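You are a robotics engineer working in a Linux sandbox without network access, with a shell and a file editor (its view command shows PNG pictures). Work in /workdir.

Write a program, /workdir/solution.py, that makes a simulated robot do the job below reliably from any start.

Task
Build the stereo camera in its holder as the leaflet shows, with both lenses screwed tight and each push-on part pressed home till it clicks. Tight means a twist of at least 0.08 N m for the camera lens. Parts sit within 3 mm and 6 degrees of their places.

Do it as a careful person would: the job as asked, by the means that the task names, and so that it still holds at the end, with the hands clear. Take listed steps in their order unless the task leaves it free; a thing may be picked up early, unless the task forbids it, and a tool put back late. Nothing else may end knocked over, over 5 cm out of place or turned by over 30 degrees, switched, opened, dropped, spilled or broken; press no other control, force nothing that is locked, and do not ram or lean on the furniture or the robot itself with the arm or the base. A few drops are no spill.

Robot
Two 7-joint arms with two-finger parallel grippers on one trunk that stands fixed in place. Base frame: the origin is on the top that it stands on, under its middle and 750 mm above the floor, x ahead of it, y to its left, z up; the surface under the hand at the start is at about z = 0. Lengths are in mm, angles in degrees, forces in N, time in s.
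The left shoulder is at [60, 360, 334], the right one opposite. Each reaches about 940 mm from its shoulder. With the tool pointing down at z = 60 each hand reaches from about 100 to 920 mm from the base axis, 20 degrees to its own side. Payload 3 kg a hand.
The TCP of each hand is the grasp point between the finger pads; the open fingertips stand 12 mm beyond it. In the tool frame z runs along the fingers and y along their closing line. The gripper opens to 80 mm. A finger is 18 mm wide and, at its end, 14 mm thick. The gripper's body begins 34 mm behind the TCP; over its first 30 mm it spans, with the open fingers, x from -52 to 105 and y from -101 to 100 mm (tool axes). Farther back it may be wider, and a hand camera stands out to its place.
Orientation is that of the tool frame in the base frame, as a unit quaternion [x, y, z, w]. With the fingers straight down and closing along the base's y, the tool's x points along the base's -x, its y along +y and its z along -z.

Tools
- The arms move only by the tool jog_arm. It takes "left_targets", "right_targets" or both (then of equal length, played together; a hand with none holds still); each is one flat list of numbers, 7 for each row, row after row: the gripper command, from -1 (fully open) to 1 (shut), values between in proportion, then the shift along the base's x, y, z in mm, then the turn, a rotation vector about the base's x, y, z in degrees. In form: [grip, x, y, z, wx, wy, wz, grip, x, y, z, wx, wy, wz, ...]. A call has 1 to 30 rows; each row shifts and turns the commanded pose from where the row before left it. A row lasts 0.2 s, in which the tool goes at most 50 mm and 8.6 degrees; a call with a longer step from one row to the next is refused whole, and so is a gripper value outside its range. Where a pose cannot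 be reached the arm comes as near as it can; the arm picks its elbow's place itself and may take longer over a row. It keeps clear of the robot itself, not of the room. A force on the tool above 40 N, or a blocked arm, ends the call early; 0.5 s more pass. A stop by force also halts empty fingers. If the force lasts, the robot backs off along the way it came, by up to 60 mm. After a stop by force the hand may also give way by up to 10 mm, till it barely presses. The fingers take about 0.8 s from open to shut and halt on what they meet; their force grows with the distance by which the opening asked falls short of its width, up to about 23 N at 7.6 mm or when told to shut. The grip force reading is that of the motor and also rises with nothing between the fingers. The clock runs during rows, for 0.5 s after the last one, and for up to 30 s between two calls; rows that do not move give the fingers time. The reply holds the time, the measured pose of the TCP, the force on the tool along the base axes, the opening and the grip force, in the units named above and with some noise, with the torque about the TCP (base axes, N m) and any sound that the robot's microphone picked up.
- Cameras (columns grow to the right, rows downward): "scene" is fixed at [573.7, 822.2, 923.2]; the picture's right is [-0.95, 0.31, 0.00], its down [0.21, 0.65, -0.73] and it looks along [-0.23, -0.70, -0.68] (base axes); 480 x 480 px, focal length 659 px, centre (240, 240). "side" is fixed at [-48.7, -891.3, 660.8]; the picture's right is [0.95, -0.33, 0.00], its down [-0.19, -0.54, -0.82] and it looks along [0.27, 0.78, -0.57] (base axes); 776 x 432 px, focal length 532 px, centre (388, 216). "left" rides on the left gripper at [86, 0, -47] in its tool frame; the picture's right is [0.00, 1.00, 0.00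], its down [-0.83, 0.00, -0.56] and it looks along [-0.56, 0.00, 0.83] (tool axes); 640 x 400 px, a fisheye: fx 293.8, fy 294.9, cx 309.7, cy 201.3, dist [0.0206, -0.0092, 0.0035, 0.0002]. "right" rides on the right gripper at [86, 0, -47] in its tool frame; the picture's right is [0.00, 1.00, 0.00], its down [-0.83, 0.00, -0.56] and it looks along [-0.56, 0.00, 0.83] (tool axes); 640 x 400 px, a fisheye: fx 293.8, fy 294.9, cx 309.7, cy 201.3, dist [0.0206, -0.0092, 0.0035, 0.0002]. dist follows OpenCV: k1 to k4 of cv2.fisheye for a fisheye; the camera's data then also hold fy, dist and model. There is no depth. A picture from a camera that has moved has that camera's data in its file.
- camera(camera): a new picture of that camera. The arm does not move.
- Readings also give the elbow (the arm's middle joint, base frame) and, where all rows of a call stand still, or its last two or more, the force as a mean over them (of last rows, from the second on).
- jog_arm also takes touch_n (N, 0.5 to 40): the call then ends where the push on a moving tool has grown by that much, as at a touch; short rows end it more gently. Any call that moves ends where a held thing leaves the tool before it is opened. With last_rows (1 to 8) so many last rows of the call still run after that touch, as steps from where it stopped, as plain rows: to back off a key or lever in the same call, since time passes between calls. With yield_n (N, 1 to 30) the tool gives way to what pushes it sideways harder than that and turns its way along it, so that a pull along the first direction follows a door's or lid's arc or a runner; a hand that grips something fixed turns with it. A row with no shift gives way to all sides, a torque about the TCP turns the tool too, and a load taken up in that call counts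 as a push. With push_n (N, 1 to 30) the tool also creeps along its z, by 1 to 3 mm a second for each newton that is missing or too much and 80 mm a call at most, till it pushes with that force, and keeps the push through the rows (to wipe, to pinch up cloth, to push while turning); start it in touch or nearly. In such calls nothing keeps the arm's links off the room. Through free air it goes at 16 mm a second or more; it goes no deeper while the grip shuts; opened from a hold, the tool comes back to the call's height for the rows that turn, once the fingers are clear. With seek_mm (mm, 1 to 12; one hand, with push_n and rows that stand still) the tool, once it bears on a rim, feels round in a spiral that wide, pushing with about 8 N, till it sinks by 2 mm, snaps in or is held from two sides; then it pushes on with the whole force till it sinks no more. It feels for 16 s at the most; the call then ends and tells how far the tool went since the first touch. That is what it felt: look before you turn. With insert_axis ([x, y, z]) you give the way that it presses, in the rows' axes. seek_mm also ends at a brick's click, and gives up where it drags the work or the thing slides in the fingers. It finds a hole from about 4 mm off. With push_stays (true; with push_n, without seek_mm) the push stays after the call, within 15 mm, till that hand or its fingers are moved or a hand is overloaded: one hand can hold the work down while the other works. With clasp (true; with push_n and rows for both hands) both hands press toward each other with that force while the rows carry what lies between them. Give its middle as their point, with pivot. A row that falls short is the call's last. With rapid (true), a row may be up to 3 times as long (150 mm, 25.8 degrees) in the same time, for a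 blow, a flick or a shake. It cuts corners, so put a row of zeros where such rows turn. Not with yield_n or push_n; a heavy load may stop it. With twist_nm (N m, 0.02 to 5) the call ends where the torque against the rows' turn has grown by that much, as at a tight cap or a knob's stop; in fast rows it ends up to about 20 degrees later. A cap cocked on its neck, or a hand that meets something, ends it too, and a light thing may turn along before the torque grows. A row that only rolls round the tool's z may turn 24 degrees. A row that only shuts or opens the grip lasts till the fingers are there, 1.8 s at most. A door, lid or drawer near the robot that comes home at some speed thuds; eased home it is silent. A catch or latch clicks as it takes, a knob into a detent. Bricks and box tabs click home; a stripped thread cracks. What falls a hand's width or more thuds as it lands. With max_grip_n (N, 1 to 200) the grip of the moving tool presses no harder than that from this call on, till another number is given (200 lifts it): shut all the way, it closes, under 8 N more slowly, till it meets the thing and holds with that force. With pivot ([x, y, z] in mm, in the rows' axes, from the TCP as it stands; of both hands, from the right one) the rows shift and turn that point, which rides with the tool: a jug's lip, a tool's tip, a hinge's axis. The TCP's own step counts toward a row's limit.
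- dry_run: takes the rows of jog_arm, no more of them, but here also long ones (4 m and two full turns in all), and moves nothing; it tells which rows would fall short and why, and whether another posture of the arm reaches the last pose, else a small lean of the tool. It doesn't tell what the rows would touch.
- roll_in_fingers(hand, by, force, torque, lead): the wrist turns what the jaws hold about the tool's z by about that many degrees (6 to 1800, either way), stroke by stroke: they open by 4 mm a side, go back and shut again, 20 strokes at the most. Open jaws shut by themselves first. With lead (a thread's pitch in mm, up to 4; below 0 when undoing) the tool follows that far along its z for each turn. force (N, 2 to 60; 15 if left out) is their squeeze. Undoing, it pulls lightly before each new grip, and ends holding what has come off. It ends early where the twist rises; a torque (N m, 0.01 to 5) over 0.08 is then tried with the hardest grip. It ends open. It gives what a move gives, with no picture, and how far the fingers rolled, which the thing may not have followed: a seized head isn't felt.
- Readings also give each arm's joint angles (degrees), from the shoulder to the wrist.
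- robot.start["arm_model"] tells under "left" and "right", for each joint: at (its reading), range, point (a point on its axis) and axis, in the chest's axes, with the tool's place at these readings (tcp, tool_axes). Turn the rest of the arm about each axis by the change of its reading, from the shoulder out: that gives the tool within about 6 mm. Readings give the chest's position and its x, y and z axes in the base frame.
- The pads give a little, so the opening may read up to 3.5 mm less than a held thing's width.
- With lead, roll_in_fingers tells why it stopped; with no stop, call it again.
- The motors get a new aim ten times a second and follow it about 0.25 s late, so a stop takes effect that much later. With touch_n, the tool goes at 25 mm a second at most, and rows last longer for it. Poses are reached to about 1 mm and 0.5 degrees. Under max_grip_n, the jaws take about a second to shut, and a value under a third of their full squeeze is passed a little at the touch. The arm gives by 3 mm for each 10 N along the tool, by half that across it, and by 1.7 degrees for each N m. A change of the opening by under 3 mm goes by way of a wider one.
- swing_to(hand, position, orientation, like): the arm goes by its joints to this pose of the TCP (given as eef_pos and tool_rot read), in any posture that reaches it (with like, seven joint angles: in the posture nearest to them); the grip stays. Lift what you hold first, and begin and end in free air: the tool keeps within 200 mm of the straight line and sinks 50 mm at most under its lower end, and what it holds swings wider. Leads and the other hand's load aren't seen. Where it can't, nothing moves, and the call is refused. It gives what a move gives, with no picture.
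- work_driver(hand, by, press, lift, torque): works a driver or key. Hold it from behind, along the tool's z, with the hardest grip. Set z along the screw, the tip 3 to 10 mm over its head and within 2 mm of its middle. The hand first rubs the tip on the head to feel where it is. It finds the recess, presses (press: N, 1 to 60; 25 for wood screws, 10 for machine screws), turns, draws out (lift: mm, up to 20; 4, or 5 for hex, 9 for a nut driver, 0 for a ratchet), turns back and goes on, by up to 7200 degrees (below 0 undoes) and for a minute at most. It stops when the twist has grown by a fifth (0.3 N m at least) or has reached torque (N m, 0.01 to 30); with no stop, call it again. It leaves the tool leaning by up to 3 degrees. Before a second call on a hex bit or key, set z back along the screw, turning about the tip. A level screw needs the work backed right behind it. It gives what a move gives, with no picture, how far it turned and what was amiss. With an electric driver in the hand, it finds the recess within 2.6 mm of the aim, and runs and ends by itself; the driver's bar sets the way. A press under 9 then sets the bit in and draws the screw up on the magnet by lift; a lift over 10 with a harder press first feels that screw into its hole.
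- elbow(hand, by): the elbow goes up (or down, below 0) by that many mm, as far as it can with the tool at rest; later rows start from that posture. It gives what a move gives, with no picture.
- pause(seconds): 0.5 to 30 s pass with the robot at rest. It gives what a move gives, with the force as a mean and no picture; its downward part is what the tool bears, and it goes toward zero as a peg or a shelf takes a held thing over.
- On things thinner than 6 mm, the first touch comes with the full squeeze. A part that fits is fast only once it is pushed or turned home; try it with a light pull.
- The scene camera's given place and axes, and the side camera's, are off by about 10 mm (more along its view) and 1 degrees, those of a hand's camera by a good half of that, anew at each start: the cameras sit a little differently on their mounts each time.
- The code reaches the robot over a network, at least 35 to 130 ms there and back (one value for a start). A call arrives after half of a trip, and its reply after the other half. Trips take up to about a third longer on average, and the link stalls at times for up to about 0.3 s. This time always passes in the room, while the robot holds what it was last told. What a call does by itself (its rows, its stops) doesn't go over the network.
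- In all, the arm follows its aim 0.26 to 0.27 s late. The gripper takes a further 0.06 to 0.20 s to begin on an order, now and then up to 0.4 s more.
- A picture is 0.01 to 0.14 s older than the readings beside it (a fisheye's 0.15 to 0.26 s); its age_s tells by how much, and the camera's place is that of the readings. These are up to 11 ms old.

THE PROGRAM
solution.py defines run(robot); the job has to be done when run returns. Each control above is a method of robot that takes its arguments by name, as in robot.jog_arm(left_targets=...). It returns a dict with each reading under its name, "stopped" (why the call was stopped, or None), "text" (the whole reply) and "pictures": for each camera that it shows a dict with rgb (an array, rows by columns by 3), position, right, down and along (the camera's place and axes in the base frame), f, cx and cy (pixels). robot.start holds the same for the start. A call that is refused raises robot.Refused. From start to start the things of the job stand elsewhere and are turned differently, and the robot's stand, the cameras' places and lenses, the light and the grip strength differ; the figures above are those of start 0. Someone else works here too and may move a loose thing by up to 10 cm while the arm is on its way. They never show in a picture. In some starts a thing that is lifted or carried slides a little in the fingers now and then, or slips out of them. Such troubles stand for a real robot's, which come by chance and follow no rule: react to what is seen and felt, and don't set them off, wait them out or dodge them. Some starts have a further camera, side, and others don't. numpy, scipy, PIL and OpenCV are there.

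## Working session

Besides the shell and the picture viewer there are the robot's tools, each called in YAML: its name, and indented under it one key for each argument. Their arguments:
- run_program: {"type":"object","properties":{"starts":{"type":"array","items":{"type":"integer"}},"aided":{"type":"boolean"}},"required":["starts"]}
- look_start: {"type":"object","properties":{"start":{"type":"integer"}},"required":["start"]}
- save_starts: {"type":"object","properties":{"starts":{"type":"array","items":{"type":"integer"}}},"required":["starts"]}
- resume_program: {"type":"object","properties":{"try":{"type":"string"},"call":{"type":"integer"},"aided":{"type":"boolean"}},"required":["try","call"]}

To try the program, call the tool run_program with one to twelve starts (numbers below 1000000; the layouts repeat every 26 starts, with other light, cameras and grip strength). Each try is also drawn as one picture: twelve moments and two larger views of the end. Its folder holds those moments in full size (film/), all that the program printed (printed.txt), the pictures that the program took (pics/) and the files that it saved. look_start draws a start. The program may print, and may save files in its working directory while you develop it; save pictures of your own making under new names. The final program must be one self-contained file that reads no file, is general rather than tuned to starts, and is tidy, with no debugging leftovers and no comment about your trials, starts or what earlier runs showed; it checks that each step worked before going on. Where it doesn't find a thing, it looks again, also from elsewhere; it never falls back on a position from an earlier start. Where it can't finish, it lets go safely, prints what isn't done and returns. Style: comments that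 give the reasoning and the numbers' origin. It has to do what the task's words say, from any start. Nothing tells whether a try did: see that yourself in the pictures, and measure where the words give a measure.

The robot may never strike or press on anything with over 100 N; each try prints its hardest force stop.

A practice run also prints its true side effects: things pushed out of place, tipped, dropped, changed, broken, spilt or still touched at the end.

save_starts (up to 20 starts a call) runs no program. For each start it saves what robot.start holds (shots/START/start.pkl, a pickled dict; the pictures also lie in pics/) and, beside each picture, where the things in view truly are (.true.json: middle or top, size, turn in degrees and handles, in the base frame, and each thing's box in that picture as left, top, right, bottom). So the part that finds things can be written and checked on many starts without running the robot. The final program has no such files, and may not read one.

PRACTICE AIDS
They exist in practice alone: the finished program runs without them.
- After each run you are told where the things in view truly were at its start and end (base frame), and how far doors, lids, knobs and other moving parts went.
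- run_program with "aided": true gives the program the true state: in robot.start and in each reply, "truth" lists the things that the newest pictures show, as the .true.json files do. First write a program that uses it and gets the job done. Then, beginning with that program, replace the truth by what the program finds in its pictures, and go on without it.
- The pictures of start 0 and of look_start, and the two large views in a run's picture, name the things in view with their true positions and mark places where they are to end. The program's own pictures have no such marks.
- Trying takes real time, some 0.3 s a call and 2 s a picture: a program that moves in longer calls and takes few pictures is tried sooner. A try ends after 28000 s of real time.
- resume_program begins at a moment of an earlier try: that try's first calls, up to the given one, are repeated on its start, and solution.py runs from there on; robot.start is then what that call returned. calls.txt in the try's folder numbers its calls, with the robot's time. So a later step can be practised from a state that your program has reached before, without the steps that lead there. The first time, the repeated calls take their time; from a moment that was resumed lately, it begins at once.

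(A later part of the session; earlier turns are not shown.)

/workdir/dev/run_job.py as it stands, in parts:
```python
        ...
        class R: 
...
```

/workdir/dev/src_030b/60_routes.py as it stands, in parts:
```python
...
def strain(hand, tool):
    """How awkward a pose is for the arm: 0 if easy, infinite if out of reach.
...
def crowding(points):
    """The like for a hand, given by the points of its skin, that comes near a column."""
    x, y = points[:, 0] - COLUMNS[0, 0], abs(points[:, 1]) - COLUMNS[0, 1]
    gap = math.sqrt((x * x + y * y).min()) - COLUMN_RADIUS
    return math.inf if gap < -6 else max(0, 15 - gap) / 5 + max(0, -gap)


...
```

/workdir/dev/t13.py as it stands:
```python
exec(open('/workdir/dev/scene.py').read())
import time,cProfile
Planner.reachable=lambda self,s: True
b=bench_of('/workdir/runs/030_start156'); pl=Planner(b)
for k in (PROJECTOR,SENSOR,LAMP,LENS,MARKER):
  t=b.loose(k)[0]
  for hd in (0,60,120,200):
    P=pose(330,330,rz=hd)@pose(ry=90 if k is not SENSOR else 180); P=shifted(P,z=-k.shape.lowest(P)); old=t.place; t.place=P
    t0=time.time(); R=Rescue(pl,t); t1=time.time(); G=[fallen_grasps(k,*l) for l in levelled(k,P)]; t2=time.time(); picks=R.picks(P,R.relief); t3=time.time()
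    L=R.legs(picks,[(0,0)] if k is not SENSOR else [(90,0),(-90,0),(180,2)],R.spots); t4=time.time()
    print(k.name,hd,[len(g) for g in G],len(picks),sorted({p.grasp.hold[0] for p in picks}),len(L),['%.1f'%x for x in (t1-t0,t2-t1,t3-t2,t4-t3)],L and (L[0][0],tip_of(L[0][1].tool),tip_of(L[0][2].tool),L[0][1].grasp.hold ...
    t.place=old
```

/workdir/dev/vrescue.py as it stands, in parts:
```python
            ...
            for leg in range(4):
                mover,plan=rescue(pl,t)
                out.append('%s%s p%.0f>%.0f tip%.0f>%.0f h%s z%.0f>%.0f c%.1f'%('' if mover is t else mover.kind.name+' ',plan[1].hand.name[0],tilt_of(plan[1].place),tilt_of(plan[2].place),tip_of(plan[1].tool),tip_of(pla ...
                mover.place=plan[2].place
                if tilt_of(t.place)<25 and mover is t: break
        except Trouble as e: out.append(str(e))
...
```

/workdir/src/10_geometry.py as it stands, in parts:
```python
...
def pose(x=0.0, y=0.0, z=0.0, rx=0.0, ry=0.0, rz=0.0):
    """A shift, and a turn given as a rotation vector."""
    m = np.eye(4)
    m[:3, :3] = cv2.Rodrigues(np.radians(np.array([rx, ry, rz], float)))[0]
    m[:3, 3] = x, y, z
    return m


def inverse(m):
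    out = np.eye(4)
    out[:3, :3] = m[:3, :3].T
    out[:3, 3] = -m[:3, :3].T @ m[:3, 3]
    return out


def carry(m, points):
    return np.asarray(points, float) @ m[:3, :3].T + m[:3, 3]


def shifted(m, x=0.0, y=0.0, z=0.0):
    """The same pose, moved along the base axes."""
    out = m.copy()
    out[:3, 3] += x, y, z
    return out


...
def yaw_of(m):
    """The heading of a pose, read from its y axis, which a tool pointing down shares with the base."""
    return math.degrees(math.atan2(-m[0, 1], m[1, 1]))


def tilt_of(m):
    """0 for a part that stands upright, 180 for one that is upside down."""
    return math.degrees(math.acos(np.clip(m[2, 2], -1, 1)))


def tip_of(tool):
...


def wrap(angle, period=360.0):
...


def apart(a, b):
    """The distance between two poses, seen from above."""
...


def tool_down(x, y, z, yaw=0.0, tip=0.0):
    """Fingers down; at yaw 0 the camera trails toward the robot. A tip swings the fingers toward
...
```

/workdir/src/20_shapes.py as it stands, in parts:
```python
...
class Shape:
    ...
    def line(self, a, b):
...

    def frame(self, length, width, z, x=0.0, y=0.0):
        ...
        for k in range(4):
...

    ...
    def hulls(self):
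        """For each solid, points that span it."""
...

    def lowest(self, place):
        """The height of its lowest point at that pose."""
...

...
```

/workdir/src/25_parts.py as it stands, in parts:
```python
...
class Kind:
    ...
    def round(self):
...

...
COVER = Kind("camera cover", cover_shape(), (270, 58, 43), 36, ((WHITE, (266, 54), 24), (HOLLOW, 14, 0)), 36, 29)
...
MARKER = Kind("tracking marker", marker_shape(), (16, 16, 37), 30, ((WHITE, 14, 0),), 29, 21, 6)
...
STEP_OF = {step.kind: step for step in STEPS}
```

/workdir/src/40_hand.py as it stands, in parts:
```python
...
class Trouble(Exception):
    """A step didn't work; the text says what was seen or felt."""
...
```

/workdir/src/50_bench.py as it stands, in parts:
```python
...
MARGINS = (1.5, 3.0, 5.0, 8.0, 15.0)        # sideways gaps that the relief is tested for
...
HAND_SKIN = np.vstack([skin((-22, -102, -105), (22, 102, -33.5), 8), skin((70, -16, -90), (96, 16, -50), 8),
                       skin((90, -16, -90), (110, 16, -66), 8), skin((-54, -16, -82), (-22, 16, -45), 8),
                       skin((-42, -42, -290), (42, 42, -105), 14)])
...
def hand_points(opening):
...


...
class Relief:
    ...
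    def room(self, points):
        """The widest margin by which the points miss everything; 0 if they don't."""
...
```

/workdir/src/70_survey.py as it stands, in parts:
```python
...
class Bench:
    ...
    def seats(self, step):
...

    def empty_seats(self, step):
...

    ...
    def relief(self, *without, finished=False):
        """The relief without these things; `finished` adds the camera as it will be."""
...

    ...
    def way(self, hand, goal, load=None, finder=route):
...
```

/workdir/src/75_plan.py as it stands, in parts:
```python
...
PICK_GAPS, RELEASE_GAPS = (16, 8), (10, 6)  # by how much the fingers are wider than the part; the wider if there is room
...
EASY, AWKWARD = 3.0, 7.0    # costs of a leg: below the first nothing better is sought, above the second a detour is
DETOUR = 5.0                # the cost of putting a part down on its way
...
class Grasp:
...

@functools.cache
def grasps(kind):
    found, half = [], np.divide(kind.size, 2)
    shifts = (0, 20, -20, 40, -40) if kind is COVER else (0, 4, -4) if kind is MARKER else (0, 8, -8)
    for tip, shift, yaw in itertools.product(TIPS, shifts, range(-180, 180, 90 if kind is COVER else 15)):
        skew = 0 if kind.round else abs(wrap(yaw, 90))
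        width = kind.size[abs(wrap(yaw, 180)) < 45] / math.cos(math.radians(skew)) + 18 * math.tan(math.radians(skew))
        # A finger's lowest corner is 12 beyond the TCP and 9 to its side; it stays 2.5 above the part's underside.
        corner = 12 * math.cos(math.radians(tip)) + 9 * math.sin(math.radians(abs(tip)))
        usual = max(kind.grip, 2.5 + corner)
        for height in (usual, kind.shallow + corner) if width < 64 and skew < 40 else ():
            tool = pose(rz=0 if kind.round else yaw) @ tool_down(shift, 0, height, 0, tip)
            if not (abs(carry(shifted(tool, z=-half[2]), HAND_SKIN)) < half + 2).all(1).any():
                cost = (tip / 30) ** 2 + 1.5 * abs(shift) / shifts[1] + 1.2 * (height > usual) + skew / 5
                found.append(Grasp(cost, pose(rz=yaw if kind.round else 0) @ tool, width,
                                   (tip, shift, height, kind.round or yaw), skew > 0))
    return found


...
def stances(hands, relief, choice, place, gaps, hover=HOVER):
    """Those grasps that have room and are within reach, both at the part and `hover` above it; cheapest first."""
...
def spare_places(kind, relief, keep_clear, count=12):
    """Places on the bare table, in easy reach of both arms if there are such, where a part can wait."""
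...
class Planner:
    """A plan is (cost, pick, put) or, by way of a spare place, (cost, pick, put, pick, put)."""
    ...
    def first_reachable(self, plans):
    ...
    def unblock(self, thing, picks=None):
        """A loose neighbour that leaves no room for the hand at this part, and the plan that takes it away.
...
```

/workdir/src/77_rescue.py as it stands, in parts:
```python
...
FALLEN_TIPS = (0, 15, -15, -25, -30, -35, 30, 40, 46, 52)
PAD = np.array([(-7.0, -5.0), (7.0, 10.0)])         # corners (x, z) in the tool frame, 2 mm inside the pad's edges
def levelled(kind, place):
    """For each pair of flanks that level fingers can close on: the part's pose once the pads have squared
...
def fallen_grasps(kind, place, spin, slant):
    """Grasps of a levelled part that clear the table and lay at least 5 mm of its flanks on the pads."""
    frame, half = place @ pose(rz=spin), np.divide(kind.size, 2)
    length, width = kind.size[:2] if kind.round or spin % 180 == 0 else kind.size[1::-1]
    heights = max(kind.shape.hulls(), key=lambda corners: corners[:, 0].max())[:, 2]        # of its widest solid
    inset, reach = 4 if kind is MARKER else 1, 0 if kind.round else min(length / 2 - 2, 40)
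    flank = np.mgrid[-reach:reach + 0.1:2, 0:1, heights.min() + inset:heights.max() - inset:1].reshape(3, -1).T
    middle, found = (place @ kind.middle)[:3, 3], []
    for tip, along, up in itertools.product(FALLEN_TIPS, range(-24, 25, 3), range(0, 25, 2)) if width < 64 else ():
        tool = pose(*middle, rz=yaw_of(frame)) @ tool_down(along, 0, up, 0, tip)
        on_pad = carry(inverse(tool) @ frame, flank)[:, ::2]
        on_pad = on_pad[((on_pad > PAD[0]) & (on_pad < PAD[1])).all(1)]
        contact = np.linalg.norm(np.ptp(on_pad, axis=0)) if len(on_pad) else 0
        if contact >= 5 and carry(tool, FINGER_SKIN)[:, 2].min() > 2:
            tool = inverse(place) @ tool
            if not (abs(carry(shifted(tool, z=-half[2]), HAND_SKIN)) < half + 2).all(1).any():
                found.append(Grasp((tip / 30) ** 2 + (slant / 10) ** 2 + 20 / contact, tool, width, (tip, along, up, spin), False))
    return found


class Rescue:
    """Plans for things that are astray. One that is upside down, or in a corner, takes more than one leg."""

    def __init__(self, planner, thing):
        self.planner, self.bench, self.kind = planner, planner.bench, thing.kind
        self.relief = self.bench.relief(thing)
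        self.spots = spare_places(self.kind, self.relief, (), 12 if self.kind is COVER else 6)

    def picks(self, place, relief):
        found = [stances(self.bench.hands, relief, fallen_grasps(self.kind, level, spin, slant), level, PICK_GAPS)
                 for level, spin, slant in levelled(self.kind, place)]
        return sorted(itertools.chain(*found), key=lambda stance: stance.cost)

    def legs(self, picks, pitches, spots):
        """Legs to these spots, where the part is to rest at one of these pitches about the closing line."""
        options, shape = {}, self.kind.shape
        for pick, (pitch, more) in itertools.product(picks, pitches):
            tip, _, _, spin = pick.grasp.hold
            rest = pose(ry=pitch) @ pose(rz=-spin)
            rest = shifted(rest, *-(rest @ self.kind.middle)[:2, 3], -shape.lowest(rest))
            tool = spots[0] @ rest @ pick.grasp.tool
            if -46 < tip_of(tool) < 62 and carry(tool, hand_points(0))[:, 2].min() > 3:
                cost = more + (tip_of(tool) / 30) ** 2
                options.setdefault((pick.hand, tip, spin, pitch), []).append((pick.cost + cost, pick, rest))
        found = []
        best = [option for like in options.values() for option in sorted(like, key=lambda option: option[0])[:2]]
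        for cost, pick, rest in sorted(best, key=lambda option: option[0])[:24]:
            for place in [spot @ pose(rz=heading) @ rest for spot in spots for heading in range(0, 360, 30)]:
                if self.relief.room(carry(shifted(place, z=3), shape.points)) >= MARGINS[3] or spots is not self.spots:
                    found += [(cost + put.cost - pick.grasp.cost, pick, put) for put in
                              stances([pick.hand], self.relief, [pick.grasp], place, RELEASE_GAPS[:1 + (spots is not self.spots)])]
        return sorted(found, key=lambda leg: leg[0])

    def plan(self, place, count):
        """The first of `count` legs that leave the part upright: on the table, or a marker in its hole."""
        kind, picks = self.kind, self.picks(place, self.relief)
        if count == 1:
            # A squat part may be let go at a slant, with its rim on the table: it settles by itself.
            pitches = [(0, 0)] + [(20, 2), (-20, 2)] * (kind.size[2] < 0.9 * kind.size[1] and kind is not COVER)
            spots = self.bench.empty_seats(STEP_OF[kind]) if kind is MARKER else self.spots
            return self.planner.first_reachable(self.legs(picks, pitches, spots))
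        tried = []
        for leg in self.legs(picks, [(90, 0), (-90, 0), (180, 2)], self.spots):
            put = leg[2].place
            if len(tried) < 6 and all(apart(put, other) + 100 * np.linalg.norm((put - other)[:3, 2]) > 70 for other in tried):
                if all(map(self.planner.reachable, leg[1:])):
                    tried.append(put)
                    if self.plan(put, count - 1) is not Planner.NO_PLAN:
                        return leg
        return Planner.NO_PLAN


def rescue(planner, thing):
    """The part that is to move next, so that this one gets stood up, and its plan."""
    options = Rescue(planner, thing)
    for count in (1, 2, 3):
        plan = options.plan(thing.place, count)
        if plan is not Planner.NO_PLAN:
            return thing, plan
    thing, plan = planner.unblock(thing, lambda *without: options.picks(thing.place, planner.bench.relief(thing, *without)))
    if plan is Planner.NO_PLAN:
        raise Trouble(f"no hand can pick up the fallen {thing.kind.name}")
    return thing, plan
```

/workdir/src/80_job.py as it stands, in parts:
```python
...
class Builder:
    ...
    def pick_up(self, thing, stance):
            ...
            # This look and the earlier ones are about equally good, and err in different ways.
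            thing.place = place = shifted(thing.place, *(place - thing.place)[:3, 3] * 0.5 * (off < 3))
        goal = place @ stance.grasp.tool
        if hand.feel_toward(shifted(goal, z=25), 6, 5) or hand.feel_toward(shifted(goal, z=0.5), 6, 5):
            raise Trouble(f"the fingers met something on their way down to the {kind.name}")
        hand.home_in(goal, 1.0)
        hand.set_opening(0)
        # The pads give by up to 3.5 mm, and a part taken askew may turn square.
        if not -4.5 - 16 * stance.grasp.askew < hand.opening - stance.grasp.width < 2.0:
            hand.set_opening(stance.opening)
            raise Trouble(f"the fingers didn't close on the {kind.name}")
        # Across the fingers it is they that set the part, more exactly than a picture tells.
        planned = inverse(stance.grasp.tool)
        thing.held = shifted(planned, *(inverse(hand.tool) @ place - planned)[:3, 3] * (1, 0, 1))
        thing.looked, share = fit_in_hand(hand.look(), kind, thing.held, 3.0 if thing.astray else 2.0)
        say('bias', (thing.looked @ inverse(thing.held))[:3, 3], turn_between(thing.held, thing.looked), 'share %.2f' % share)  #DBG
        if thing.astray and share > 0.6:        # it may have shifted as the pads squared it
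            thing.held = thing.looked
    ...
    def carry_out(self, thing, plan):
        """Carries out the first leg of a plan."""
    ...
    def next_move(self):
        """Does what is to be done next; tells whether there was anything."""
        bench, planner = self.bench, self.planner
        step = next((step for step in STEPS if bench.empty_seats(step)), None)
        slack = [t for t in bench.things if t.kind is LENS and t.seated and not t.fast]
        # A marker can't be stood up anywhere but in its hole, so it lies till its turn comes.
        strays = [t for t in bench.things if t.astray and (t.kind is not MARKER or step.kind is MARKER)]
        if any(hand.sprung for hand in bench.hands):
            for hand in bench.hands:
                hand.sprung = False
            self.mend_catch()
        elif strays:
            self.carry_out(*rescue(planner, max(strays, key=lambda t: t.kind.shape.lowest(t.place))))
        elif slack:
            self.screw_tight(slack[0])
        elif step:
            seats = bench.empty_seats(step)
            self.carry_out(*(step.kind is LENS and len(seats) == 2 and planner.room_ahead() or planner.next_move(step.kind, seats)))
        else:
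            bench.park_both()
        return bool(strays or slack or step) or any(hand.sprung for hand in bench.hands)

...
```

```bash
cd /workdir && python - <<'E'
def sub(f,a,b,n=1):
    s=open(f).read(); assert s.count(a)==n,(f,a,s.count(a))
    open(f,'w').write(s.replace(a,b))
f='/workdir/src/77_rescue.py'
s=open(f).read()
a=s.index("    middle, found = (place @ kind.middle)[:3, 3], []"); b=s.index("class Rescue")
s=s[:a]+'''    under, found = pose(*(place @ kind.middle)[:2, 3], kind.shape.lowest(place), rz=yaw_of(frame)), []
    for tip in FALLEN_TIPS if width < 64 else ():
        tipped = under @ tool_down(0, 0, finger_corner(tip), 0, tip)
        flank_there = carry(inverse(tipped) @ frame, flank)[:, ::2]
        for along, up in itertools.product(range(-24, 25, 3), (1.6, 3, 5, 8, 12, 17, 23, 30)):
            shift = under[:3, :3] @ (along, 0, up)
            on_pad = flank_there - (shift @ tipped[:3, :3])[::2]
            on_pad = on_pad[((on_pad > PAD[0]) & (on_pad < PAD[1])).all(1)]
            contact = np.linalg.norm(np.ptp(on_pad, axis=0)) if len(on_pad) else 0
            tool = inverse(place) @ shifted(tipped, *shift)
            if contact >= 5 and not fouls(kind, tool):
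                found.append(Grasp((tip / 30) ** 2 + (slant / 10) ** 2 + 20 / contact, tool, width, (tip, along, up, spin), False))
    return found


'''+s[b:]
s=s.replace("    frame, half = place @ pose(rz=spin), np.divide(kind.size, 2)\n","    frame = place @ pose(rz=spin)\n")
open(f,'w').write(s)
f='/workdir/src/75_plan.py'
sub(f,'''@functools.cache
def grasps(kind):
    found, half = [], np.divide(kind.size, 2)
''','''def finger_corner(tip):
    """How far a finger's lowest corner, which is 12 beyond the TCP and 9 to its side, lies under the TCP."""
    return 12 * math.cos(math.radians(tip)) + 9 * math.sin(math.radians(abs(tip)))


def fouls(kind, tool):
    """Whether the hand's body would be inside the part, with the tool at that pose in the part's frame."""
    half = np.divide(kind.size, 2)
    return (abs(carry(shifted(tool, z=-half[2]), HAND_SKIN)) < half + 2).all(1).any()


@functools.cache
def grasps(kind):
    found = []
''')
sub(f,'''        # A finger's lowest corner is 12 beyond the TCP and 9 to its side; it stays 2.5 above the part's underside.
        corner = 12 * math.cos(math.radians(tip)) + 9 * math.sin(math.radians(abs(tip)))
        usual = max(kind.grip, 2.5 + corner)
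        for height in (usual, kind.shallow + corner) if''','''        usual = max(kind.grip, 2.5 + finger_corner(tip))        # the fingers stay 2.5 above the part's underside
        for height in (usual, kind.shallow + finger_corner(tip)) if''')
sub(f,'if not (abs(carry(shifted(tool, z=-half[2]), HAND_SKIN)) < half + 2).all(1).any():','if not fouls(kind, tool):')
E
sed -i 's/for k in (PROJECTOR,SENSOR,LAMP,LENS,MARKER)/for k in (PROJECTOR,LAMP,LENS,MARKER)/' dev/t13.py; cat >> dev/t13.py <<'E'
print([s[:2,3] for s in R.spots])
for s in R.spots[:3]:
  for tip in (-44,-38,55,60):
    print(s[:2,3],tip,[(h.name[0],y,round(strain(h,T),1),R.relief.room(carry(T,hand_points(36)))) for h in b.hands for y in range(0,360,30) for T in [tool_down(*s[:2,3],36,y,tip)] if strain(h,T)<6])
E
OMP_NUM_THREADS=1 timeout 500 python dev/t13.py
```

```text
pattern projector 0 [201, 199] 378 [-35, -30, -25, -15, 0, 15, 30] 14 ['0.2', '0.3', '0.5', '0.2'] (np.float64(12.412510769100557), -29.999999999999996, 60.00000000000001, (-30, -12, 1.6, np.float64(180.0)))
pattern projector 60 [203, 201] 357 [-35, -30, -25, -15, 0, 15, 30, 40, 46, 52] 0 ['0.2', '0.3', '0.6', '0.1'] []
pattern projector 120 [198, 191] 200 [-35, -30, -25, -15, 0, 15, 30, 40, 46, 52] 0 ['0.2', '0.3', '0.5', '0.1'] []
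pattern projector 200 [202, 199] 337 [-35, -30, -25, -15, 0, 15, 30, 40, 46, 52] 0 ['0.2', '0.4', '0.6', '0.1'] []
work lamp 0 [167, 167] 294 [-35, -30, -25, -15, 0, 15, 30] 0 ['0.2', '0.4', '0.5', '0.1'] []
work lamp 60 [166, 166] 290 [-35, -30, -25, -15, 0, 15, 30, 40, 46, 52] 0 ['0.2', '0.3', '0.5', '0.1'] []
work lamp 120 [162, 164] 175 [-35, -30, -25, -15, 0, 15, 30, 40, 46, 52] 0 ['0.2', '0.3', '0.5', '0.1'] []
work lamp 200 [170, 164] 279 [-35, -30, -25, -15, 0, 15, 30, 40, 46, 52] 0 ['0.2', '0.3', '0.6', '0.1'] []
camera lens 0 [363, 373] 664 [-35, -30, -25, -15, 0, 15, 30] 14 ['0.2', '0.4', '0.8', '0.3'] (np.float64(12.40073572472462), -29.999999999999996, 60.00000000000001, (-30, -9, 1.6, np.float64(180.0)))
camera lens 60 [364, 377] 620 [-35, -30, -25, -15, 0, 15, 30, 40, 46, 52] 0 ['0.1', '0.4', '0.9', '0.2'] []
camera lens 120 [362, 362] 357 [-35, -30, -25, -15, 0, 15, 30, 40, 46, 52] 0 ['0.1', '0.5', '0.7', '0.1'] []
camera lens 200 [363, 375] 619 [-35, -30, -25, -15, 0, 15, 30, 40, 46, 52] 0 ['0.1', '0.4', '0.8', '0.2'] []
tracking marker 0 [31, 29] 86 [-30, -25, -15, 0, 15, 30] 15 ['0.2', '0.2', '0.2', '0.1'] (np.float64(12.770602237376952), -29.999999999999996, 60.00000000000001, (-30, 0, 1.6, np.float64(180.0)))
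tracking marker 60 [31, 29] 74 [-30, -25, -15, 0, 15, 30, 40, 46] 10 ['0.1', '0.2', '0.3', '0.1'] (np.float64(15.984278839335591), -29.999999999999996, 60.00000000000001, (-30, 0, 1.6, np.float64(180.0)))
tracking marker 120 [30, 26] 26 [-30, -25, -15, 0, 15, 30, 40, 46] 0 ['0.2', '0.2', '0.3', '0.0'] []
tracking marker 200 [31, 29] 62 [-30, -25, -15, 0, 15, 30, 40, 46] 0 ['0.2', '0.2', '0.3', '0.0'] []
[array([114., -44.]), array([114.,  12.]), array([146.,  58.]), array([366., 264.]), array([492., -78.]), array([494., -22.])]
[114. -44.] -44 [('l', 120, np.float64(4.1), 8.0), ('l', 150, np.float64(0.9), 0.0), ('l', 180, np.float64(0.7), 0.0), ('l', 210, np.float64(0.5), 0.0), ('l', 240, np.float64(5.7), 0.0), ('l', 330, np.float64(2.1), 0.0), ('r', 0, np.float64(0.9), 0.0), ('r', 30, np.float64(5.6), 0.0), ('r', 150, np.float64(0.5), 0.0), ('r', 180, np.float64(0.7), 0.0), ('r', 210, np.float64(0.9), 0.0), ('r', 240, np.float64(2.0), 0.0)]
[114. -44.] -38 [('l', 120, np.float64(4.5), 15.0), ('l', 150, np.float64(0.9), 0.0), ('l', 180, np.float64(0.7), 0.0), ('l', 210, np.float64(0.5), 0.0), ('l', 240, np.float64(5.2), 0.0), ('l', 330, np.float64(2.2), 0.0), ('r', 0, np.float64(0.9), 0.0), ('r', 150, np.float64(0.5), 0.0), ('r', 180, np.float64(0.7), 0.0), ('r', 210, np.float64(0.9), 0.0), ('r', 240, np.float64(2.4), 0.0)]
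[114. -44.] 55 [('l', 0, np.float64(1.0), 15.0), ('l', 150, np.float64(1.9), 0.0), ('l', 300, np.float64(2.6), 5.0), ('l', 330, np.float64(0.3), 15.0), ('r', 0, np.float64(0.9), 15.0), ('r', 30, np.float64(0.3), 15.0), ('r', 60, np.float64(0.4), 0.0), ('r', 180, np.float64(0.7), 0.0), ('r', 210, np.float64(3.9), 0.0), ('r', 330, np.float64(3.1), 15.0)]
[114. -44.] 60 [('l', 0, np.float64(1.0), 15.0), ('l', 150, np.float64(1.3), 0.0), ('l', 300, np.float64(2.3), 5.0), ('l', 330, np.float64(0.3), 15.0), ('r', 0, np.float64(0.9), 15.0), ('r', 30, np.float64(0.3), 15.0), ('r', 60, np.float64(0.2), 0.0), ('r', 180, np.float64(0.7), 0.0), ('r', 210, np.float64(2.5), 0.0), ('r', 330, np.float64(3.1), 15.0)]
[114.  12.] -44 [('l', 0, np.float64(1.0), 0.0), ('l', 120, np.float64(2.8), 0.0), ('l', 150, np.float64(0.9), 0.0), ('l', 180, np.float64(0.7), 0.0), ('l', 210, np.float64(0.5), 0.0), ('l', 330, np.float64(3.0), 0.0), ('r', 30, np.float64(2.6), 0.0), ('r', 120, np.float64(6.0), 0.0), ('r', 150, np.float64(0.5), 0.0), ('r', 180, np.float64(0.7), 0.0), ('r', 210, np.float64(0.9), 0.0), ('r', 240, np.float64(3.4), 3.0)]
[114.  12.] -38 [('l', 0, np.float64(1.0), 0.0), ('l', 120, np.float64(3.3), 0.0), ('l', 150, np.float64(0.9), 0.0), ('l', 180, np.float64(0.7), 0.0), ('l', 210, np.float64(0.5), 15.0), ('l', 330, np.float64(3.2), 0.0), ('r', 30, np.float64(2.8), 0.0), ('r', 120, np.float64(5.7), 0.0), ('r', 150, np.float64(0.5), 0.0), ('r', 180, np.float64(0.7), 0.0), ('r', 210, np.float64(0.9), 15.0), ('r', 240, np.float64(3.8), 0.0)]
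[114.  12.] 55 [('l', 0, np.float64(1.0), 15.0), ('l', 30, np.float64(3.2), 15.0), ('l', 150, np.float64(2.3), 0.0), ('l', 180, np.float64(0.7), 0.0), ('l', 300, np.float64(1.3), 0.0), ('l', 330, np.float64(0.3), 15.0), ('r', 0, np.float64(1.0), 15.0), ('r', 30, np.float64(0.3), 15.0), ('r', 60, np.float64(1.9), 8.0), ('r', 210, np.float64(2.2), 0.0), ('r', 330, np.float64(3.2), 15.0)]
[114.  12.] 60 [('l', 0, np.float64(1.0), 15.0), ('l', 30, np.float64(3.2), 15.0), ('l', 150, np.float64(1.6), 0.0), ('l', 180, np.float64(0.7), 0.0), ('l', 300, np.float64(1.0), 0.0), ('l', 330, np.float64(0.3), 15.0), ('r', 0, np.float64(1.0), 15.0), ('r', 30, np.float64(0.3), 15.0), ('r', 60, np.float64(1.6), 8.0), ('r', 210, np.float64(1.5), 0.0), ('r', 330, np.float64(3.2), 15.0)]
[146.  58.] -44 [('l', 0, np.float64(0.5), 0.0), ('l', 120, np.float64(1.2), 0.0), ('l', 150, np.float64(0.9), 0.0), ('l', 180, np.float64(0.7), 0.0), ('l', 210, np.float64(0.5), 0.0), ('r', 30, np.float64(2.8), 0.0), ('r', 120, np.float64(4.4), 0.0), ('r', 150, np.float64(0.5), 0.0), ('r', 180, np.float64(0.7), 0.0), ('r', 210, np.float64(0.9), 0.0), ('r', 240, np.float64(1.7), 1.5)]
[146.  58.] -38 [('l', 0, np.float64(0.5), 0.0), ('l', 120, np.float64(1.2), 0.0), ('l', 150, np.float64(0.9), 0.0), ('l', 180, np.float64(0.7), 3.0), ('l', 210, np.float64(0.5), 5.0), ('r', 30, np.float64(2.7), 0.0), ('r', 120, np.float64(4.1), 0.0), ('r', 150, np.float64(0.5), 0.0), ('r', 180, np.float64(0.7), 3.0), ('r', 210, np.float64(0.9), 5.0), ('r', 240, np.float64(2.1), 15.0)]
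[146.  58.] 55 [('l', 0, np.float64(0.5), 5.0), ('l', 30, np.float64(2.6), 15.0), ('l', 180, np.float64(0.7), 0.0), ('l', 270, np.float64(5.6), 0.0), ('l', 300, np.float64(0.1), 8.0), ('l', 330, np.float64(0.3), 5.0), ('r', 0, np.float64(0.7), 5.0), ('r', 30, np.float64(0.3), 15.0), ('r', 60, np.float64(0.3), 15.0), ('r', 210, np.float64(2.9), 0.0), ('r', 330, np.float64(2.9), 5.0)]
[146.  58.] 60 [('l', 0, np.float64(0.5), 0.0), ('l', 30, np.float64(2.6), 0.0), ('l', 150, np.float64(5.5), 0.0), ('l', 180, np.float64(0.7), 0.0), ('l', 270, np.float64(5.8), 0.0), ('l', 300, np.float64(0.1), 8.0), ('l', 330, np.float64(0.3), 0.0), ('r', 0, np.float64(0.7), 0.0), ('r', 30, np.float64(0.3), 0.0), ('r', 60, np.float64(0.1), 8.0), ('r', 210, np.float64(2.4), 0.0), ('r', 330, np.float64(2.9), 0.0)]
```

```bash
cd /workdir && python - <<'E'
f='/workdir/src/77_rescue.py'
s=open(f).read()
a=s.index("class Rescue"); b=s.index("def rescue(")
s=s[:a]+'''class Rescue:
    """Plans for a thing that is astray. If it is upside down, or lies awkwardly, that takes more than one leg."""

    def __init__(self, planner, thing):
        self.planner, self.bench, self.kind = planner, planner.bench, thing.kind
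        self.relief = self.bench.relief(thing)
        self.spots = spare_places(self.kind, self.relief, ())

    def picks(self, place, relief):
        found = [stances(self.bench.hands, relief, fallen_grasps(self.kind, level, spin, slant), level, PICK_GAPS)
                 for level, spin, slant in levelled(self.kind, place)]
        return sorted(itertools.chain(*found), key=lambda stance: stance.cost)

    def legs(self, picks, pitches, spots):
        """Legs to these spots, where the part is to rest at one of these pitches about the closing line."""
        options, shape, found = {}, self.kind.shape, []
        for pick, (pitch, cost) in itertools.product(picks, pitches):
            tip, _, _, spin = pick.grasp.hold
            if (spin, pitch) not in options:
                rest = pose(ry=pitch) @ pose(rz=-spin)
                options[spin, pitch] = shifted(rest, *-(rest @ self.kind.middle)[:2, 3], -shape.lowest(rest)), {}
            rest, holds = options[spin, pitch]
            tool = spots[0] @ rest @ pick.grasp.tool
            if -46 < tip_of(tool) < 92 and (hand_points(0) @ tool[2, :3]).min() + tool[2, 3] > 3:
                holds.setdefault((pick.hand, tip), []).append((pick.cost + cost + (tip_of(tool) / 45) ** 2, pick, rest))
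        best = [option for _, holds in options.values() for like in holds.values() for option in like[:2]]
        for cost, pick, rest in sorted(best, key=lambda option: option[0])[:20]:
            for spot, heading in itertools.product(spots, range(0, 360, 30 if spots is self.spots else 15)):
                for put in stances([pick.hand], self.relief, [pick.grasp], spot @ pose(rz=heading) @ rest, RELEASE_GAPS):
                    if spots is not self.spots or self.relief.room(carry(shifted(put.place, z=3), shape.points)) >= MARGINS[3]:
                        found.append((cost + put.cost - pick.grasp.cost, pick, put))
        return sorted(found, key=lambda leg: leg[0])

    def onward(self, put):
        """The cost of a hand that leans toward the top of a part lying there, as it must to stand it up."""
        top = put.place[:3, 2] if abs(put.place[2, 2]) < 0.5 else np.cross(put.tool[:3, 1], (0, 0, 1))
        return self.leaning(*np.round((put.place @ self.kind.middle)[:3, 3]), round(math.degrees(math.atan2(top[1], top[0]))))

    @functools.cache
    def leaning(self, x, y, z, heading):
        tools = [tool_down(x, y, z + 10, heading + turn, tip) for turn, tip in ((180, -32), (0, 47))]
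        return min([strain(hand, tool) + crowding(carry(tool, hand_points(50))) for tool in tools for hand in self.bench.hands
                    if self.relief.room(carry(tool, hand_points(50))) >= MARGINS[2]] + [50.0])

    def plan(self, place, count):
        """The first of `count` legs that leave the part upright: on the table, or a marker in its hole."""
        kind, picks = self.kind, self.picks(place, self.relief)
        if count == 1:
            # A squat part may be let go at a slant, with its rim on the table: it settles by itself.
            pitches = [(0, 0)] + [(20, 2), (-20, 2)] * (kind.size[2] < 0.9 * kind.size[1] and kind is not COVER)
            spots = self.bench.empty_seats(STEP_OF[kind]) if kind is MARKER else self.spots
            return self.planner.first_reachable(self.legs(picks, pitches, spots)[:40])
        tried = []
        found = self.legs(picks, [(90, 0), (-90, 0)] if count == 2 else [(180, 0)], self.spots)
        for leg in sorted(found, key=lambda leg: leg[0] + self.onward(leg[2]))[:60]:
            put = leg[2].place
            if len(tried) < 3 and all(apart(put, other) > 20 for other in tried) and all(map(self.planner.reachable, leg[1:])):
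                tried.append(put)
                if self.plan(put, count - 1) is not Planner.NO_PLAN:
                    return leg
        return Planner.NO_PLAN


'''+s[b:]
s=s.replace('''    thing, plan = planner.unblock(thing, lambda *without: options.picks(thing.place, planner.bench.relief(thing, *without)))
    if plan is Planner.NO_PLAN:
        raise Trouble(f"no hand can pick up the fallen {thing.kind.name}")
    return thing, plan
''','''    blocker, plan = planner.unblock(thing, lambda *without: options.picks(thing.place, planner.bench.relief(thing, *without)))
    if plan is Planner.NO_PLAN:
        raise Trouble(f"no hand can stand the fallen {thing.kind.name} up")
    return blocker, plan
''')
open(f,'w').write(s)
E
export OMP_NUM_THREADS=1; timeout 560 python dev/vrescue.py 030_start156 1 > /tmp/a.txt & timeout 560 python dev/vrescue.py 030_start169 2 > /tmp/b.txt; wait; cat /tmp/a.txt /tmp/b.txt
```

```text
or module 90 [236. 135.] r p90>20 tip30>-40 h(3, 30) z45>28 c5.3 3s
or module 180 [187. 138.] l p180>90 tip46>-44 h(18, 1.6) z16>45 c5.0 | r p90>20 tip-25>45 h(3, 30) z45>22 c5.0 15s
projector 90 [126. 275.] no hand can stand the fallen pattern projector up 2s
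projector 180 [151. 259.] heat sink r p0>0 tip-30>-30 h(0, 17.392304845413264) z17>17 c8.5 | no hand can stand the fallen pattern projector up 63s
heat sink 90 [ 71. 108.] r p90>90 tip-0>-0 h(0, 5) z17>17 c15.2 | r p90>20 tip46>-24 h(6, 3) z18>18 c6.5 7s
ge sensor 90 [336. 110.] r p90>20 tip40>-30 h(3, 17) z32>19 c6.6 4s
ge sensor 180 [295. 101.] r p180>90 tip46>-44 h(15, 1.6) z16>34 c6.8 | l p90>20 tip-25>45 h(-3, 17) z32>19 c5.8 12s
ens mount 90 [427. 221.] l p90>90 tip15>15 h(-9, 17) z31>31 c1.7 | r p90>20 tip-25>45 h(0, 17) z32>19 c5.3 11s
ens mount 180 [354. 125.] r p180>90 tip-30>60 h(-9, 1.6) z16>28 c4.9 | r p90>20 tip-15>55 h(-6, 12) z26>22 c5.3 11s
mera lens 90 [ 388. -349.] l p90>0 tip-25>65 h(-12, 5) z20>33 c5.1 1s
mera lens 180 [ 393. -360.] lens hood l p0>0 tip-0>-0 h(0, 22) z22>22 c5.1 | lens hood r p0>0 tip15>15 h(0, 22) z22>22 c5.9 | work lamp l p0>0 tip-0>-0 h(0, 14.5) z14>14 c5.5 | no hand can stand the fallen camera lens up 136s
era cover 4 [413. -51.] l p4>0 tip-0>-4 h(24, 12) z24>16 c1.3 3s
work lamp 90 [ 173. -489.] r p90>20 tip52>-18 h(6, 3) z17>20 c12.6 1s
work lamp 180 [ 242. -473.] lens hood r p0>0 tip15>15 h(0, 22) z22>22 c5.9 | lens hood l p0>0 tip-0>-0 h(0, 22) z22>22 c5.4 | no hand can stand the fallen work lamp up 66s
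lens hood 90 [ 314. -315.] l p90>20 tip-15>55 h(3, 17) z31>22 c8.1 1s
ng marker 87 [ 450. -586.] r p87>0 tip-25>62 h(0, 1.6) z16>75 c6.0 1s
ng marker 87 [ 419. -561.] r p87>0 tip-15>72 h(-3, 1.6) z16>78 c6.3 1s
ng marker 87 [ 372. -592.] r p87>0 tip-0>87 h(3, 3) z15>72 c6.7 1s
or module 90 [138.  69.] l p90>20 tip52>-18 h(9, 30) z44>33 c13.6 2s
or module 180 [ 59. 139.] r p180>180 tip-0>-0 h(9, 5) z17>17 c17.1 | r p180>90 tip-15>75 h(-18, 1.6) z16>45 c14.1 | l p90>20 tip-30>40 h(3, 23) z38>20 c6.0 37s
projector 90 [137. 254.] heat sink l p0>0 tip40>40 h(0, 17.477621804606592) z17>17 c11.3 | image sensor r p0>0 tip-0>-0 h(0, 14.5) z14>14 c7.9 | no hand can stand the fallen pattern projector up 62s
projector 180 [130. 260.] heat sink l p0>0 tip40>40 h(0, 17.477621804606592) z17>17 c11.3 | image sensor r p0>0 tip-0>-0 h(0, 14.5) z14>14 c7.9 | no hand can stand the fallen pattern projector up 92s
heat sink 90 [ 59. 168.] r p90>90 tip-15>-15 h(-6, 5) z19>19 c19.9 | r p90>20 tip-25>45 h(-6, 8) z23>20 c6.8 7s
ge sensor 90 [250. 104.] r p90>20 tip-15>55 h(-9, 12) z26>22 c6.1 4s
ge sensor 180 [257.  61.] l p180>90 tip-35>55 h(-18, 1.6) z17>37 c24.8 | r p90>20 tip40>-30 h(6, 8) z23>19 c6.0 10s
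ens mount 90 [341.  82.] no hand can stand the fallen lens mount up 10s
ens mount 180 [305.  96.] r p180>90 tip-25>65 h(-15, 1.6) z16>34 c5.0 | r p90>20 tip-15>55 h(-6, 17) z31>24 c7.2 17s
mera lens 90 [ 335. -331.] l p90>90 tip-15>-15 h(0, 3) z17>17 c3.5 | r p90>0 tip-25>65 h(-12, 3) z18>33 c5.5 8s
mera lens 180 [ 349. -360.] work lamp l p0>0 tip-0>-0 h(0, 14.5) z14>14 c6.8 | lens hood r p0>0 tip40>40 h(0, 22) z22>22 c10.3 | camera cover l p0>0 tip-0>-0 h(0, 36) z36>36 c7.0 | camera cover l p0>0 tip-0>-0 h(0, 36) z36>36 c7.0 144s
era cover 4 [ 298. -100.] l p4>0 tip15>11 h(21, 30) z44>36 c2.0 3s
work lamp 90 [ 353. -306.] l p90>20 tip40>-30 h(6, 1.6) z17>20 c8.6 1s
work lamp 180 [ 258. -294.] lens hood r p0>0 tip40>40 h(0, 22) z22>22 c10.4 | no hand can stand the fallen work lamp up 42s
lens hood 90 [ 246. -532.] r p90>20 tip30>-40 h(9, 12) z27>32 c6.0 3s
ng marker 87 [ 308. -629.] r p87>0 tip-0>87 h(3, 3) z15>72 c7.0 1s
ng marker 87 [ 376. -580.] r p87>90 tip-0>3 h(0, 5) z17>17 c3.8 | r p90>0 tip-30>60 h(0, 1.6) z16>75 c7.6 5s
ng marker 87 [ 393. -572.] no hand can stand the fallen tracking marker up 1s
```

```bash
cd /workdir && python - <<'E'
f='/workdir/src/77_rescue.py'
s=open(f).read()
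a=s.index("class Rescue")
s=s[:a]+'''def rough_grasps(kind, place):
    """Grasps from all round at a part's middle. It may turn in them, so they only serve to get it into the open."""
    middle, found = (place @ pose(z=kind.size[2] / 2))[:3, 3], []
    corners = carry(place, np.vstack(list(kind.shape.hulls()))) - middle
    narrowest = min(range(180), key=lambda yaw: np.ptp(corners @ pose(rz=yaw)[:3, 1]))
    for yaw in range(narrowest, narrowest + 360, 15):
        across = corners @ pose(rz=yaw)[:3, 1]
        under = pose(*middle[:2], kind.shape.lowest(place), rz=yaw) @ pose(y=(across.max() + across.min()) / 2)
        for tip, along, up in itertools.product(FALLEN_TIPS, (0, 5, -5), (1.6, 5, 10, 17)) if np.ptp(across) < 64 else ():
            tool = under @ tool_down(along, 0, finger_corner(tip) + up, 0, tip)
            on_pad = carry(inverse(tool), middle)[::2]
            off = np.linalg.norm(on_pad - on_pad.clip(*PAD))
            if off < 2 and not fouls(kind, inverse(place) @ tool):
                cost = (tip / 30) ** 2 + abs(wrap(yaw - narrowest, 90)) / 10 + np.ptp(across) / 20 + abs(along) / 10 + off
                found.append(Grasp(cost, inverse(place) @ tool, np.ptp(across), (tip, along, up, yaw), True))
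    return found


def on_table(kind, attitude):
    """A part in that attitude, resting on the table with its middle over the origin."""
    return shifted(attitude, *-(attitude @ kind.middle)[:2, 3], -kind.shape.lowest(attitude))


class Rescue:
    """Plans the next leg for a thing that is astray. An option is (cost, pick, how the part is to rest)."""

    def __init__(self, planner, thing):
        self.planner, self.bench, self.thing, self.kind = planner, planner.bench, thing, thing.kind
        self.relief = self.bench.relief(thing)
        self.spots = spare_places(self.kind, self.relief, ())
        self.picks = sorted((pick for level, spin, slant in levelled(self.kind, thing.place) for pick in stances(
            self.bench.hands, self.relief, fallen_grasps(self.kind, level, spin, slant), level, PICK_GAPS)), key=lambda s: s.cost)

    def rough_picks(self, *without):
        relief = self.bench.relief(self.thing, *without)
        return stances(self.bench.hands, relief, rough_grasps(self.kind, self.thing.place), self.thing.place, PICK_GAPS)

    def turned_to(self, pitches):
        """Options that leave the part at one of these (pitch about the closing line, cost), either way."""
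        @functools.cache
        def rest(pitch, spin):
            return on_table(self.kind, pose(ry=pitch) @ pose(rz=-spin))

        return [(pick.cost + cost, pick, rest(sign * pitch, pick.grasp.hold[3]))
                for pick in self.picks for pitch, cost in pitches for sign in (1, -1)[:1 + (pitch > 0)]]

    def legs(self, options, seats=None):
        """The legs that the best of the options give, to the spare places or to these seats."""
        spots, alike, found = seats or self.spots, {}, []
        for cost, pick, rest in options:
            tool = spots[0] @ rest @ pick.grasp.tool
            if -46 < tip_of(tool) < 92 and (hand_points(0) @ tool[2, :3]).min() + tool[2, 3] > 3:
                key = pick.hand, pick.grasp.hold[::3], round(tip_of(tool))
                alike.setdefault(key, []).append((cost + (tip_of(tool) / 45) ** 2, pick, rest))
        for cost, pick, rest in sorted((option for like in alike.values() for option in like[:2]), key=lambda o: o[0])[:20]:
            for spot, heading in itertools.product(spots, range(0, 360, 15 if seats else 30)):
                for put in stances([pick.hand], self.relief, [pick.grasp], spot @ pose(rz=heading) @ rest, RELEASE_GAPS):
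                    if seats or self.relief.room(carry(shifted(put.place, z=3), self.kind.shape.points)) >= MARGINS[3]:
                        found.append((cost + put.cost - pick.grasp.cost, pick, put))
        return found

    def best(self, legs):
        """The cheapest leg that is within reach; a few puts are tried for each pick."""
        tries = {}
        for leg in sorted(legs, key=lambda leg: leg[0]):
            tries.setdefault(leg[1], []).append(leg)
        return self.planner.first_reachable(sorted((leg for same in tries.values() for leg in same[:4]), key=lambda leg: leg[0]))

    @functools.cache
    def leaning(self, x, y, z, heading):
        """The cost of a hand at that place that leans that way, far enough for a quarter turn."""
        tools = [tool_down(x, y, z + 10, heading + turn, tip) for turn, tip in ((180, -32), (0, 47))]
        return min([strain(hand, tool) + crowding(carry(tool, hand_points(50))) for tool in tools for hand in self.bench.hands
                    if self.relief.room(carry(tool, hand_points(50))) >= MARGINS[2]] + [30.0])

    def first_of_several(self, options):
        """The best leg that leaves the part where a hand can lean toward its top, as it must to stand it up."""
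        def onward(put):
            top = put.place[:3, 2] if abs(put.place[2, 2]) < 0.7 else np.cross(put.tool[:3, 1], (0, 0, 1))
            return self.leaning(*np.round((put.place @ self.kind.middle)[:3, 3]), round(math.degrees(math.atan2(top[1], top[0]))))

        return self.best((cost + onward(put), pick, put) for cost, pick, put in self.legs(options))

    def next_move(self):
        """The part that is to move next, and its plan."""
        thing, kind = self.thing, self.kind
        # A part may be let go at a slant, with its rim on the table, where it settles the right way by itself.
        if tilt_of(thing.place) > 130:
            plan = self.first_of_several(self.turned_to([(90, 0)] + [(115, 2)] * kind.round))
        elif kind is MARKER:
            plan = self.best(self.legs(self.turned_to([(0, 0)]), self.bench.empty_seats(STEP_OF[kind])))
        else:
            squat = kind.size[2] < 0.9 * kind.size[1] and kind is not COVER
            plan = self.best(self.legs(self.turned_to([(0, 0)] + [(20, 3)] * squat)))
        if plan[0] > 2 * AWKWARD:
            rest = on_table(kind, thing.place)
            out = self.first_of_several([(pick.cost + 2 * DETOUR, pick, rest) for pick in self.rough_picks()])
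            plan = min(plan, out, key=lambda option: option[0])
        if plan is Planner.NO_PLAN:
            thing, plan = self.planner.unblock(thing, self.rough_picks)
        if plan is Planner.NO_PLAN:
            raise Trouble(f"no hand can stand the fallen {kind.name} up")
        return thing, plan
'''
open(f,'w').write(s)
def sub(f,a,b,n=1):
    s=open(f).read(); assert s.count(a)==n,(f,a,s.count(a))
    open(f,'w').write(s.replace(a,b))
f='/workdir/src/80_job.py'
sub(f,"self.carry_out(*rescue(planner, max(strays, key=lambda t: t.kind.shape.lowest(t.place))))","self.carry_out(*Rescue(planner, max(strays, key=lambda t: t.kind.shape.lowest(t.place))).next_move())")
sub(f,'''        if not -4.5 - 16 * stance.grasp.askew < hand.opening - stance.grasp.width < 2.0:
''','''        if not (min(kind.size) - 6 if stance.grasp.askew else stance.grasp.width - 4.5) < hand.opening < stance.grasp.width + 2:
''')
sub('/workdir/dev/vrescue.py','rescue(pl,t)','Rescue(pl,t).next_move()')
sub('/workdir/dev/vrescue.py','mover.place=plan[2].place','mover.place=plan[2].place\n                if 100<tilt_of(t.place)<130: t.place=pose(*t.place[:2,3])@on_table(k,pose(rz=math.degrees(math.atan2(t.place[1,2],t.place[0,2])))@pose(ry=90))')
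sub('/workdir/dev/vrescue.py',"plan[1].grasp.hold[1:3],","'R'*plan[1].grasp.askew,")
E
export OMP_NUM_THREADS=1; timeout 560 python dev/vrescue.py 030_start156 1 > /tmp/a.txt & timeout 560 python dev/vrescue.py 030_start169 2 > /tmp/b.txt; wait; cat /tmp/a.txt /tmp/b.txt
```

```text
or module 90 [236. 135.] r p90>20 tip30>-40 h z45>28 c6.3 3s
or module 180 [187. 138.] l p180>90 tip46>-44 h z16>45 c5.2 | r p90>20 tip-25>45 h z45>22 c6.0 6s
projector 90 [126. 275.] no hand can stand the fallen pattern projector up 3s
projector 180 [151. 259.] r p180>115 tip-35>30 h z20>19 c5.8 | l p90>0 tip52>-38 h z17>29 c8.7 8s
heat sink 90 [ 71. 108.] r p90>90 tip46>46 hR z25>25 c16.5 | r p90>20 tip46>-24 h z18>18 c7.5 8s
ge sensor 90 [336. 110.] r p90>20 tip40>-30 h z32>19 c7.6 3s
ge sensor 180 [295. 101.] r p180>90 tip46>-44 h z16>34 c7.7 | l p90>20 tip-25>45 h z32>19 c6.8 7s
ens mount 90 [427. 221.] l p90>90 tip-0>-0 hR z17>17 c12.4 | r p90>20 tip-25>45 h z32>19 c6.3 11s
ens mount 180 [354. 125.] r p180>90 tip-30>60 h z16>28 c5.2 | r p90>20 tip-15>55 h z26>22 c6.3 8s
mera lens 90 [ 388. -349.] l p90>0 tip-25>65 h z20>33 c5.1 2s
mera lens 180 [ 393. -360.] l p180>115 tip-25>40 h z32>25 c6.3 | r p90>0 tip46>-44 h z16>36 c5.4 9s
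era cover 4 [413. -51.] l p4>0 tip-0>-4 h z24>16 c1.3 3s
work lamp 90 [ 173. -489.] r p90>20 tip52>-18 h z17>20 c13.6 1s
work lamp 180 [ 242. -473.] r p180>115 tip30>-35 h z16>20 c7.0 | l p90>20 tip-25>45 h z16>20 c7.4 5s
lens hood 90 [ 314. -315.] l p90>20 tip-15>55 h z31>22 c9.1 1s
ng marker 87 [ 450. -586.] r p87>0 tip-25>62 h z16>75 c6.0 1s
ng marker 87 [ 419. -561.] r p87>0 tip-15>72 h z16>78 c6.3 1s
ng marker 87 [ 372. -592.] r p87>0 tip-0>87 h z15>72 c6.7 1s
or module 90 [138.  69.] r p90>90 tip30>30 hR z32>32 c13.1 | l p90>20 tip40>-30 h z27>21 c7.1 7s
or module 180 [ 59. 139.] r p180>180 tip-0>-0 hR z17>17 c31.1 | r p180>90 tip-25>65 h z16>45 c14.1 | l p90>20 tip-30>40 h z38>20 c7.0 15s
projector 90 [137. 254.] l p90>90 tip52>52 hR z19>19 c55.7 | l p90>90 tip15>15 hR z19>19 c15.4 | r p90>0 tip-30>60 h z18>29 c8.9 7s
projector 180 [130. 260.] r p180>115 tip-35>30 h z27>25 c13.2 | l p90>90 tip15>15 hR z19>19 c16.0 | r p90>0 tip-30>60 h z18>29 c8.7 13s
heat sink 90 [ 59. 168.] l p90>90 tip30>30 hR z25>25 c22.2 | r p90>20 tip-25>45 h z23>20 c7.6 9s
ge sensor 90 [250. 104.] r p90>20 tip-15>55 h z26>22 c7.1 4s
ge sensor 180 [257.  61.] l p180>90 tip-35>55 h z17>37 c25.0 | r p90>20 tip40>-30 h z23>19 c7.0 9s
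ens mount 90 [341.  82.] r p90>90 tip-0>-0 hR z17>17 c11.8 | r p90>20 tip-25>45 h z38>21 c6.4 10s
ens mount 180 [305.  96.] r p180>90 tip-25>65 h z16>34 c11.7 | r p90>20 tip-15>55 h z31>24 c8.2 6s
mera lens 90 [ 335. -331.] r p90>90 tip15>15 hR z19>19 c13.2 | r p90>0 tip-35>55 h z17>24 c4.9 6s
mera lens 180 [ 349. -360.] l p180>115 tip-25>40 h z27>28 c6.3 | r p90>0 tip46>-44 h z16>36 c5.5 8s
era cover 4 [ 298. -100.] l p4>0 tip15>11 h z44>36 c2.0 3s
work lamp 90 [ 353. -306.] l p90>20 tip40>-30 h z17>20 c9.6 1s
work lamp 180 [ 258. -294.] l p180>115 tip-15>50 h z16>22 c8.8 | r p90>20 tip40>-30 h z17>20 c8.0 6s
lens hood 90 [ 246. -532.] r p90>0 tip-30>60 h z27>30 c6.8 2s
ng marker 87 [ 308. -629.] r p87>0 tip-0>87 h z15>72 c7.0 1s
ng marker 87 [ 376. -580.] r p87>87 tip-0>-0 hR z17>17 c11.2 | r p87>0 tip-25>62 h z16>75 c7.8 6s
ng marker 87 [ 393. -572.] r p87>87 tip-0>-0 hR z17>17 c12.0 | r p87>0 tip-25>62 h z16>75 c8.1 6s
```

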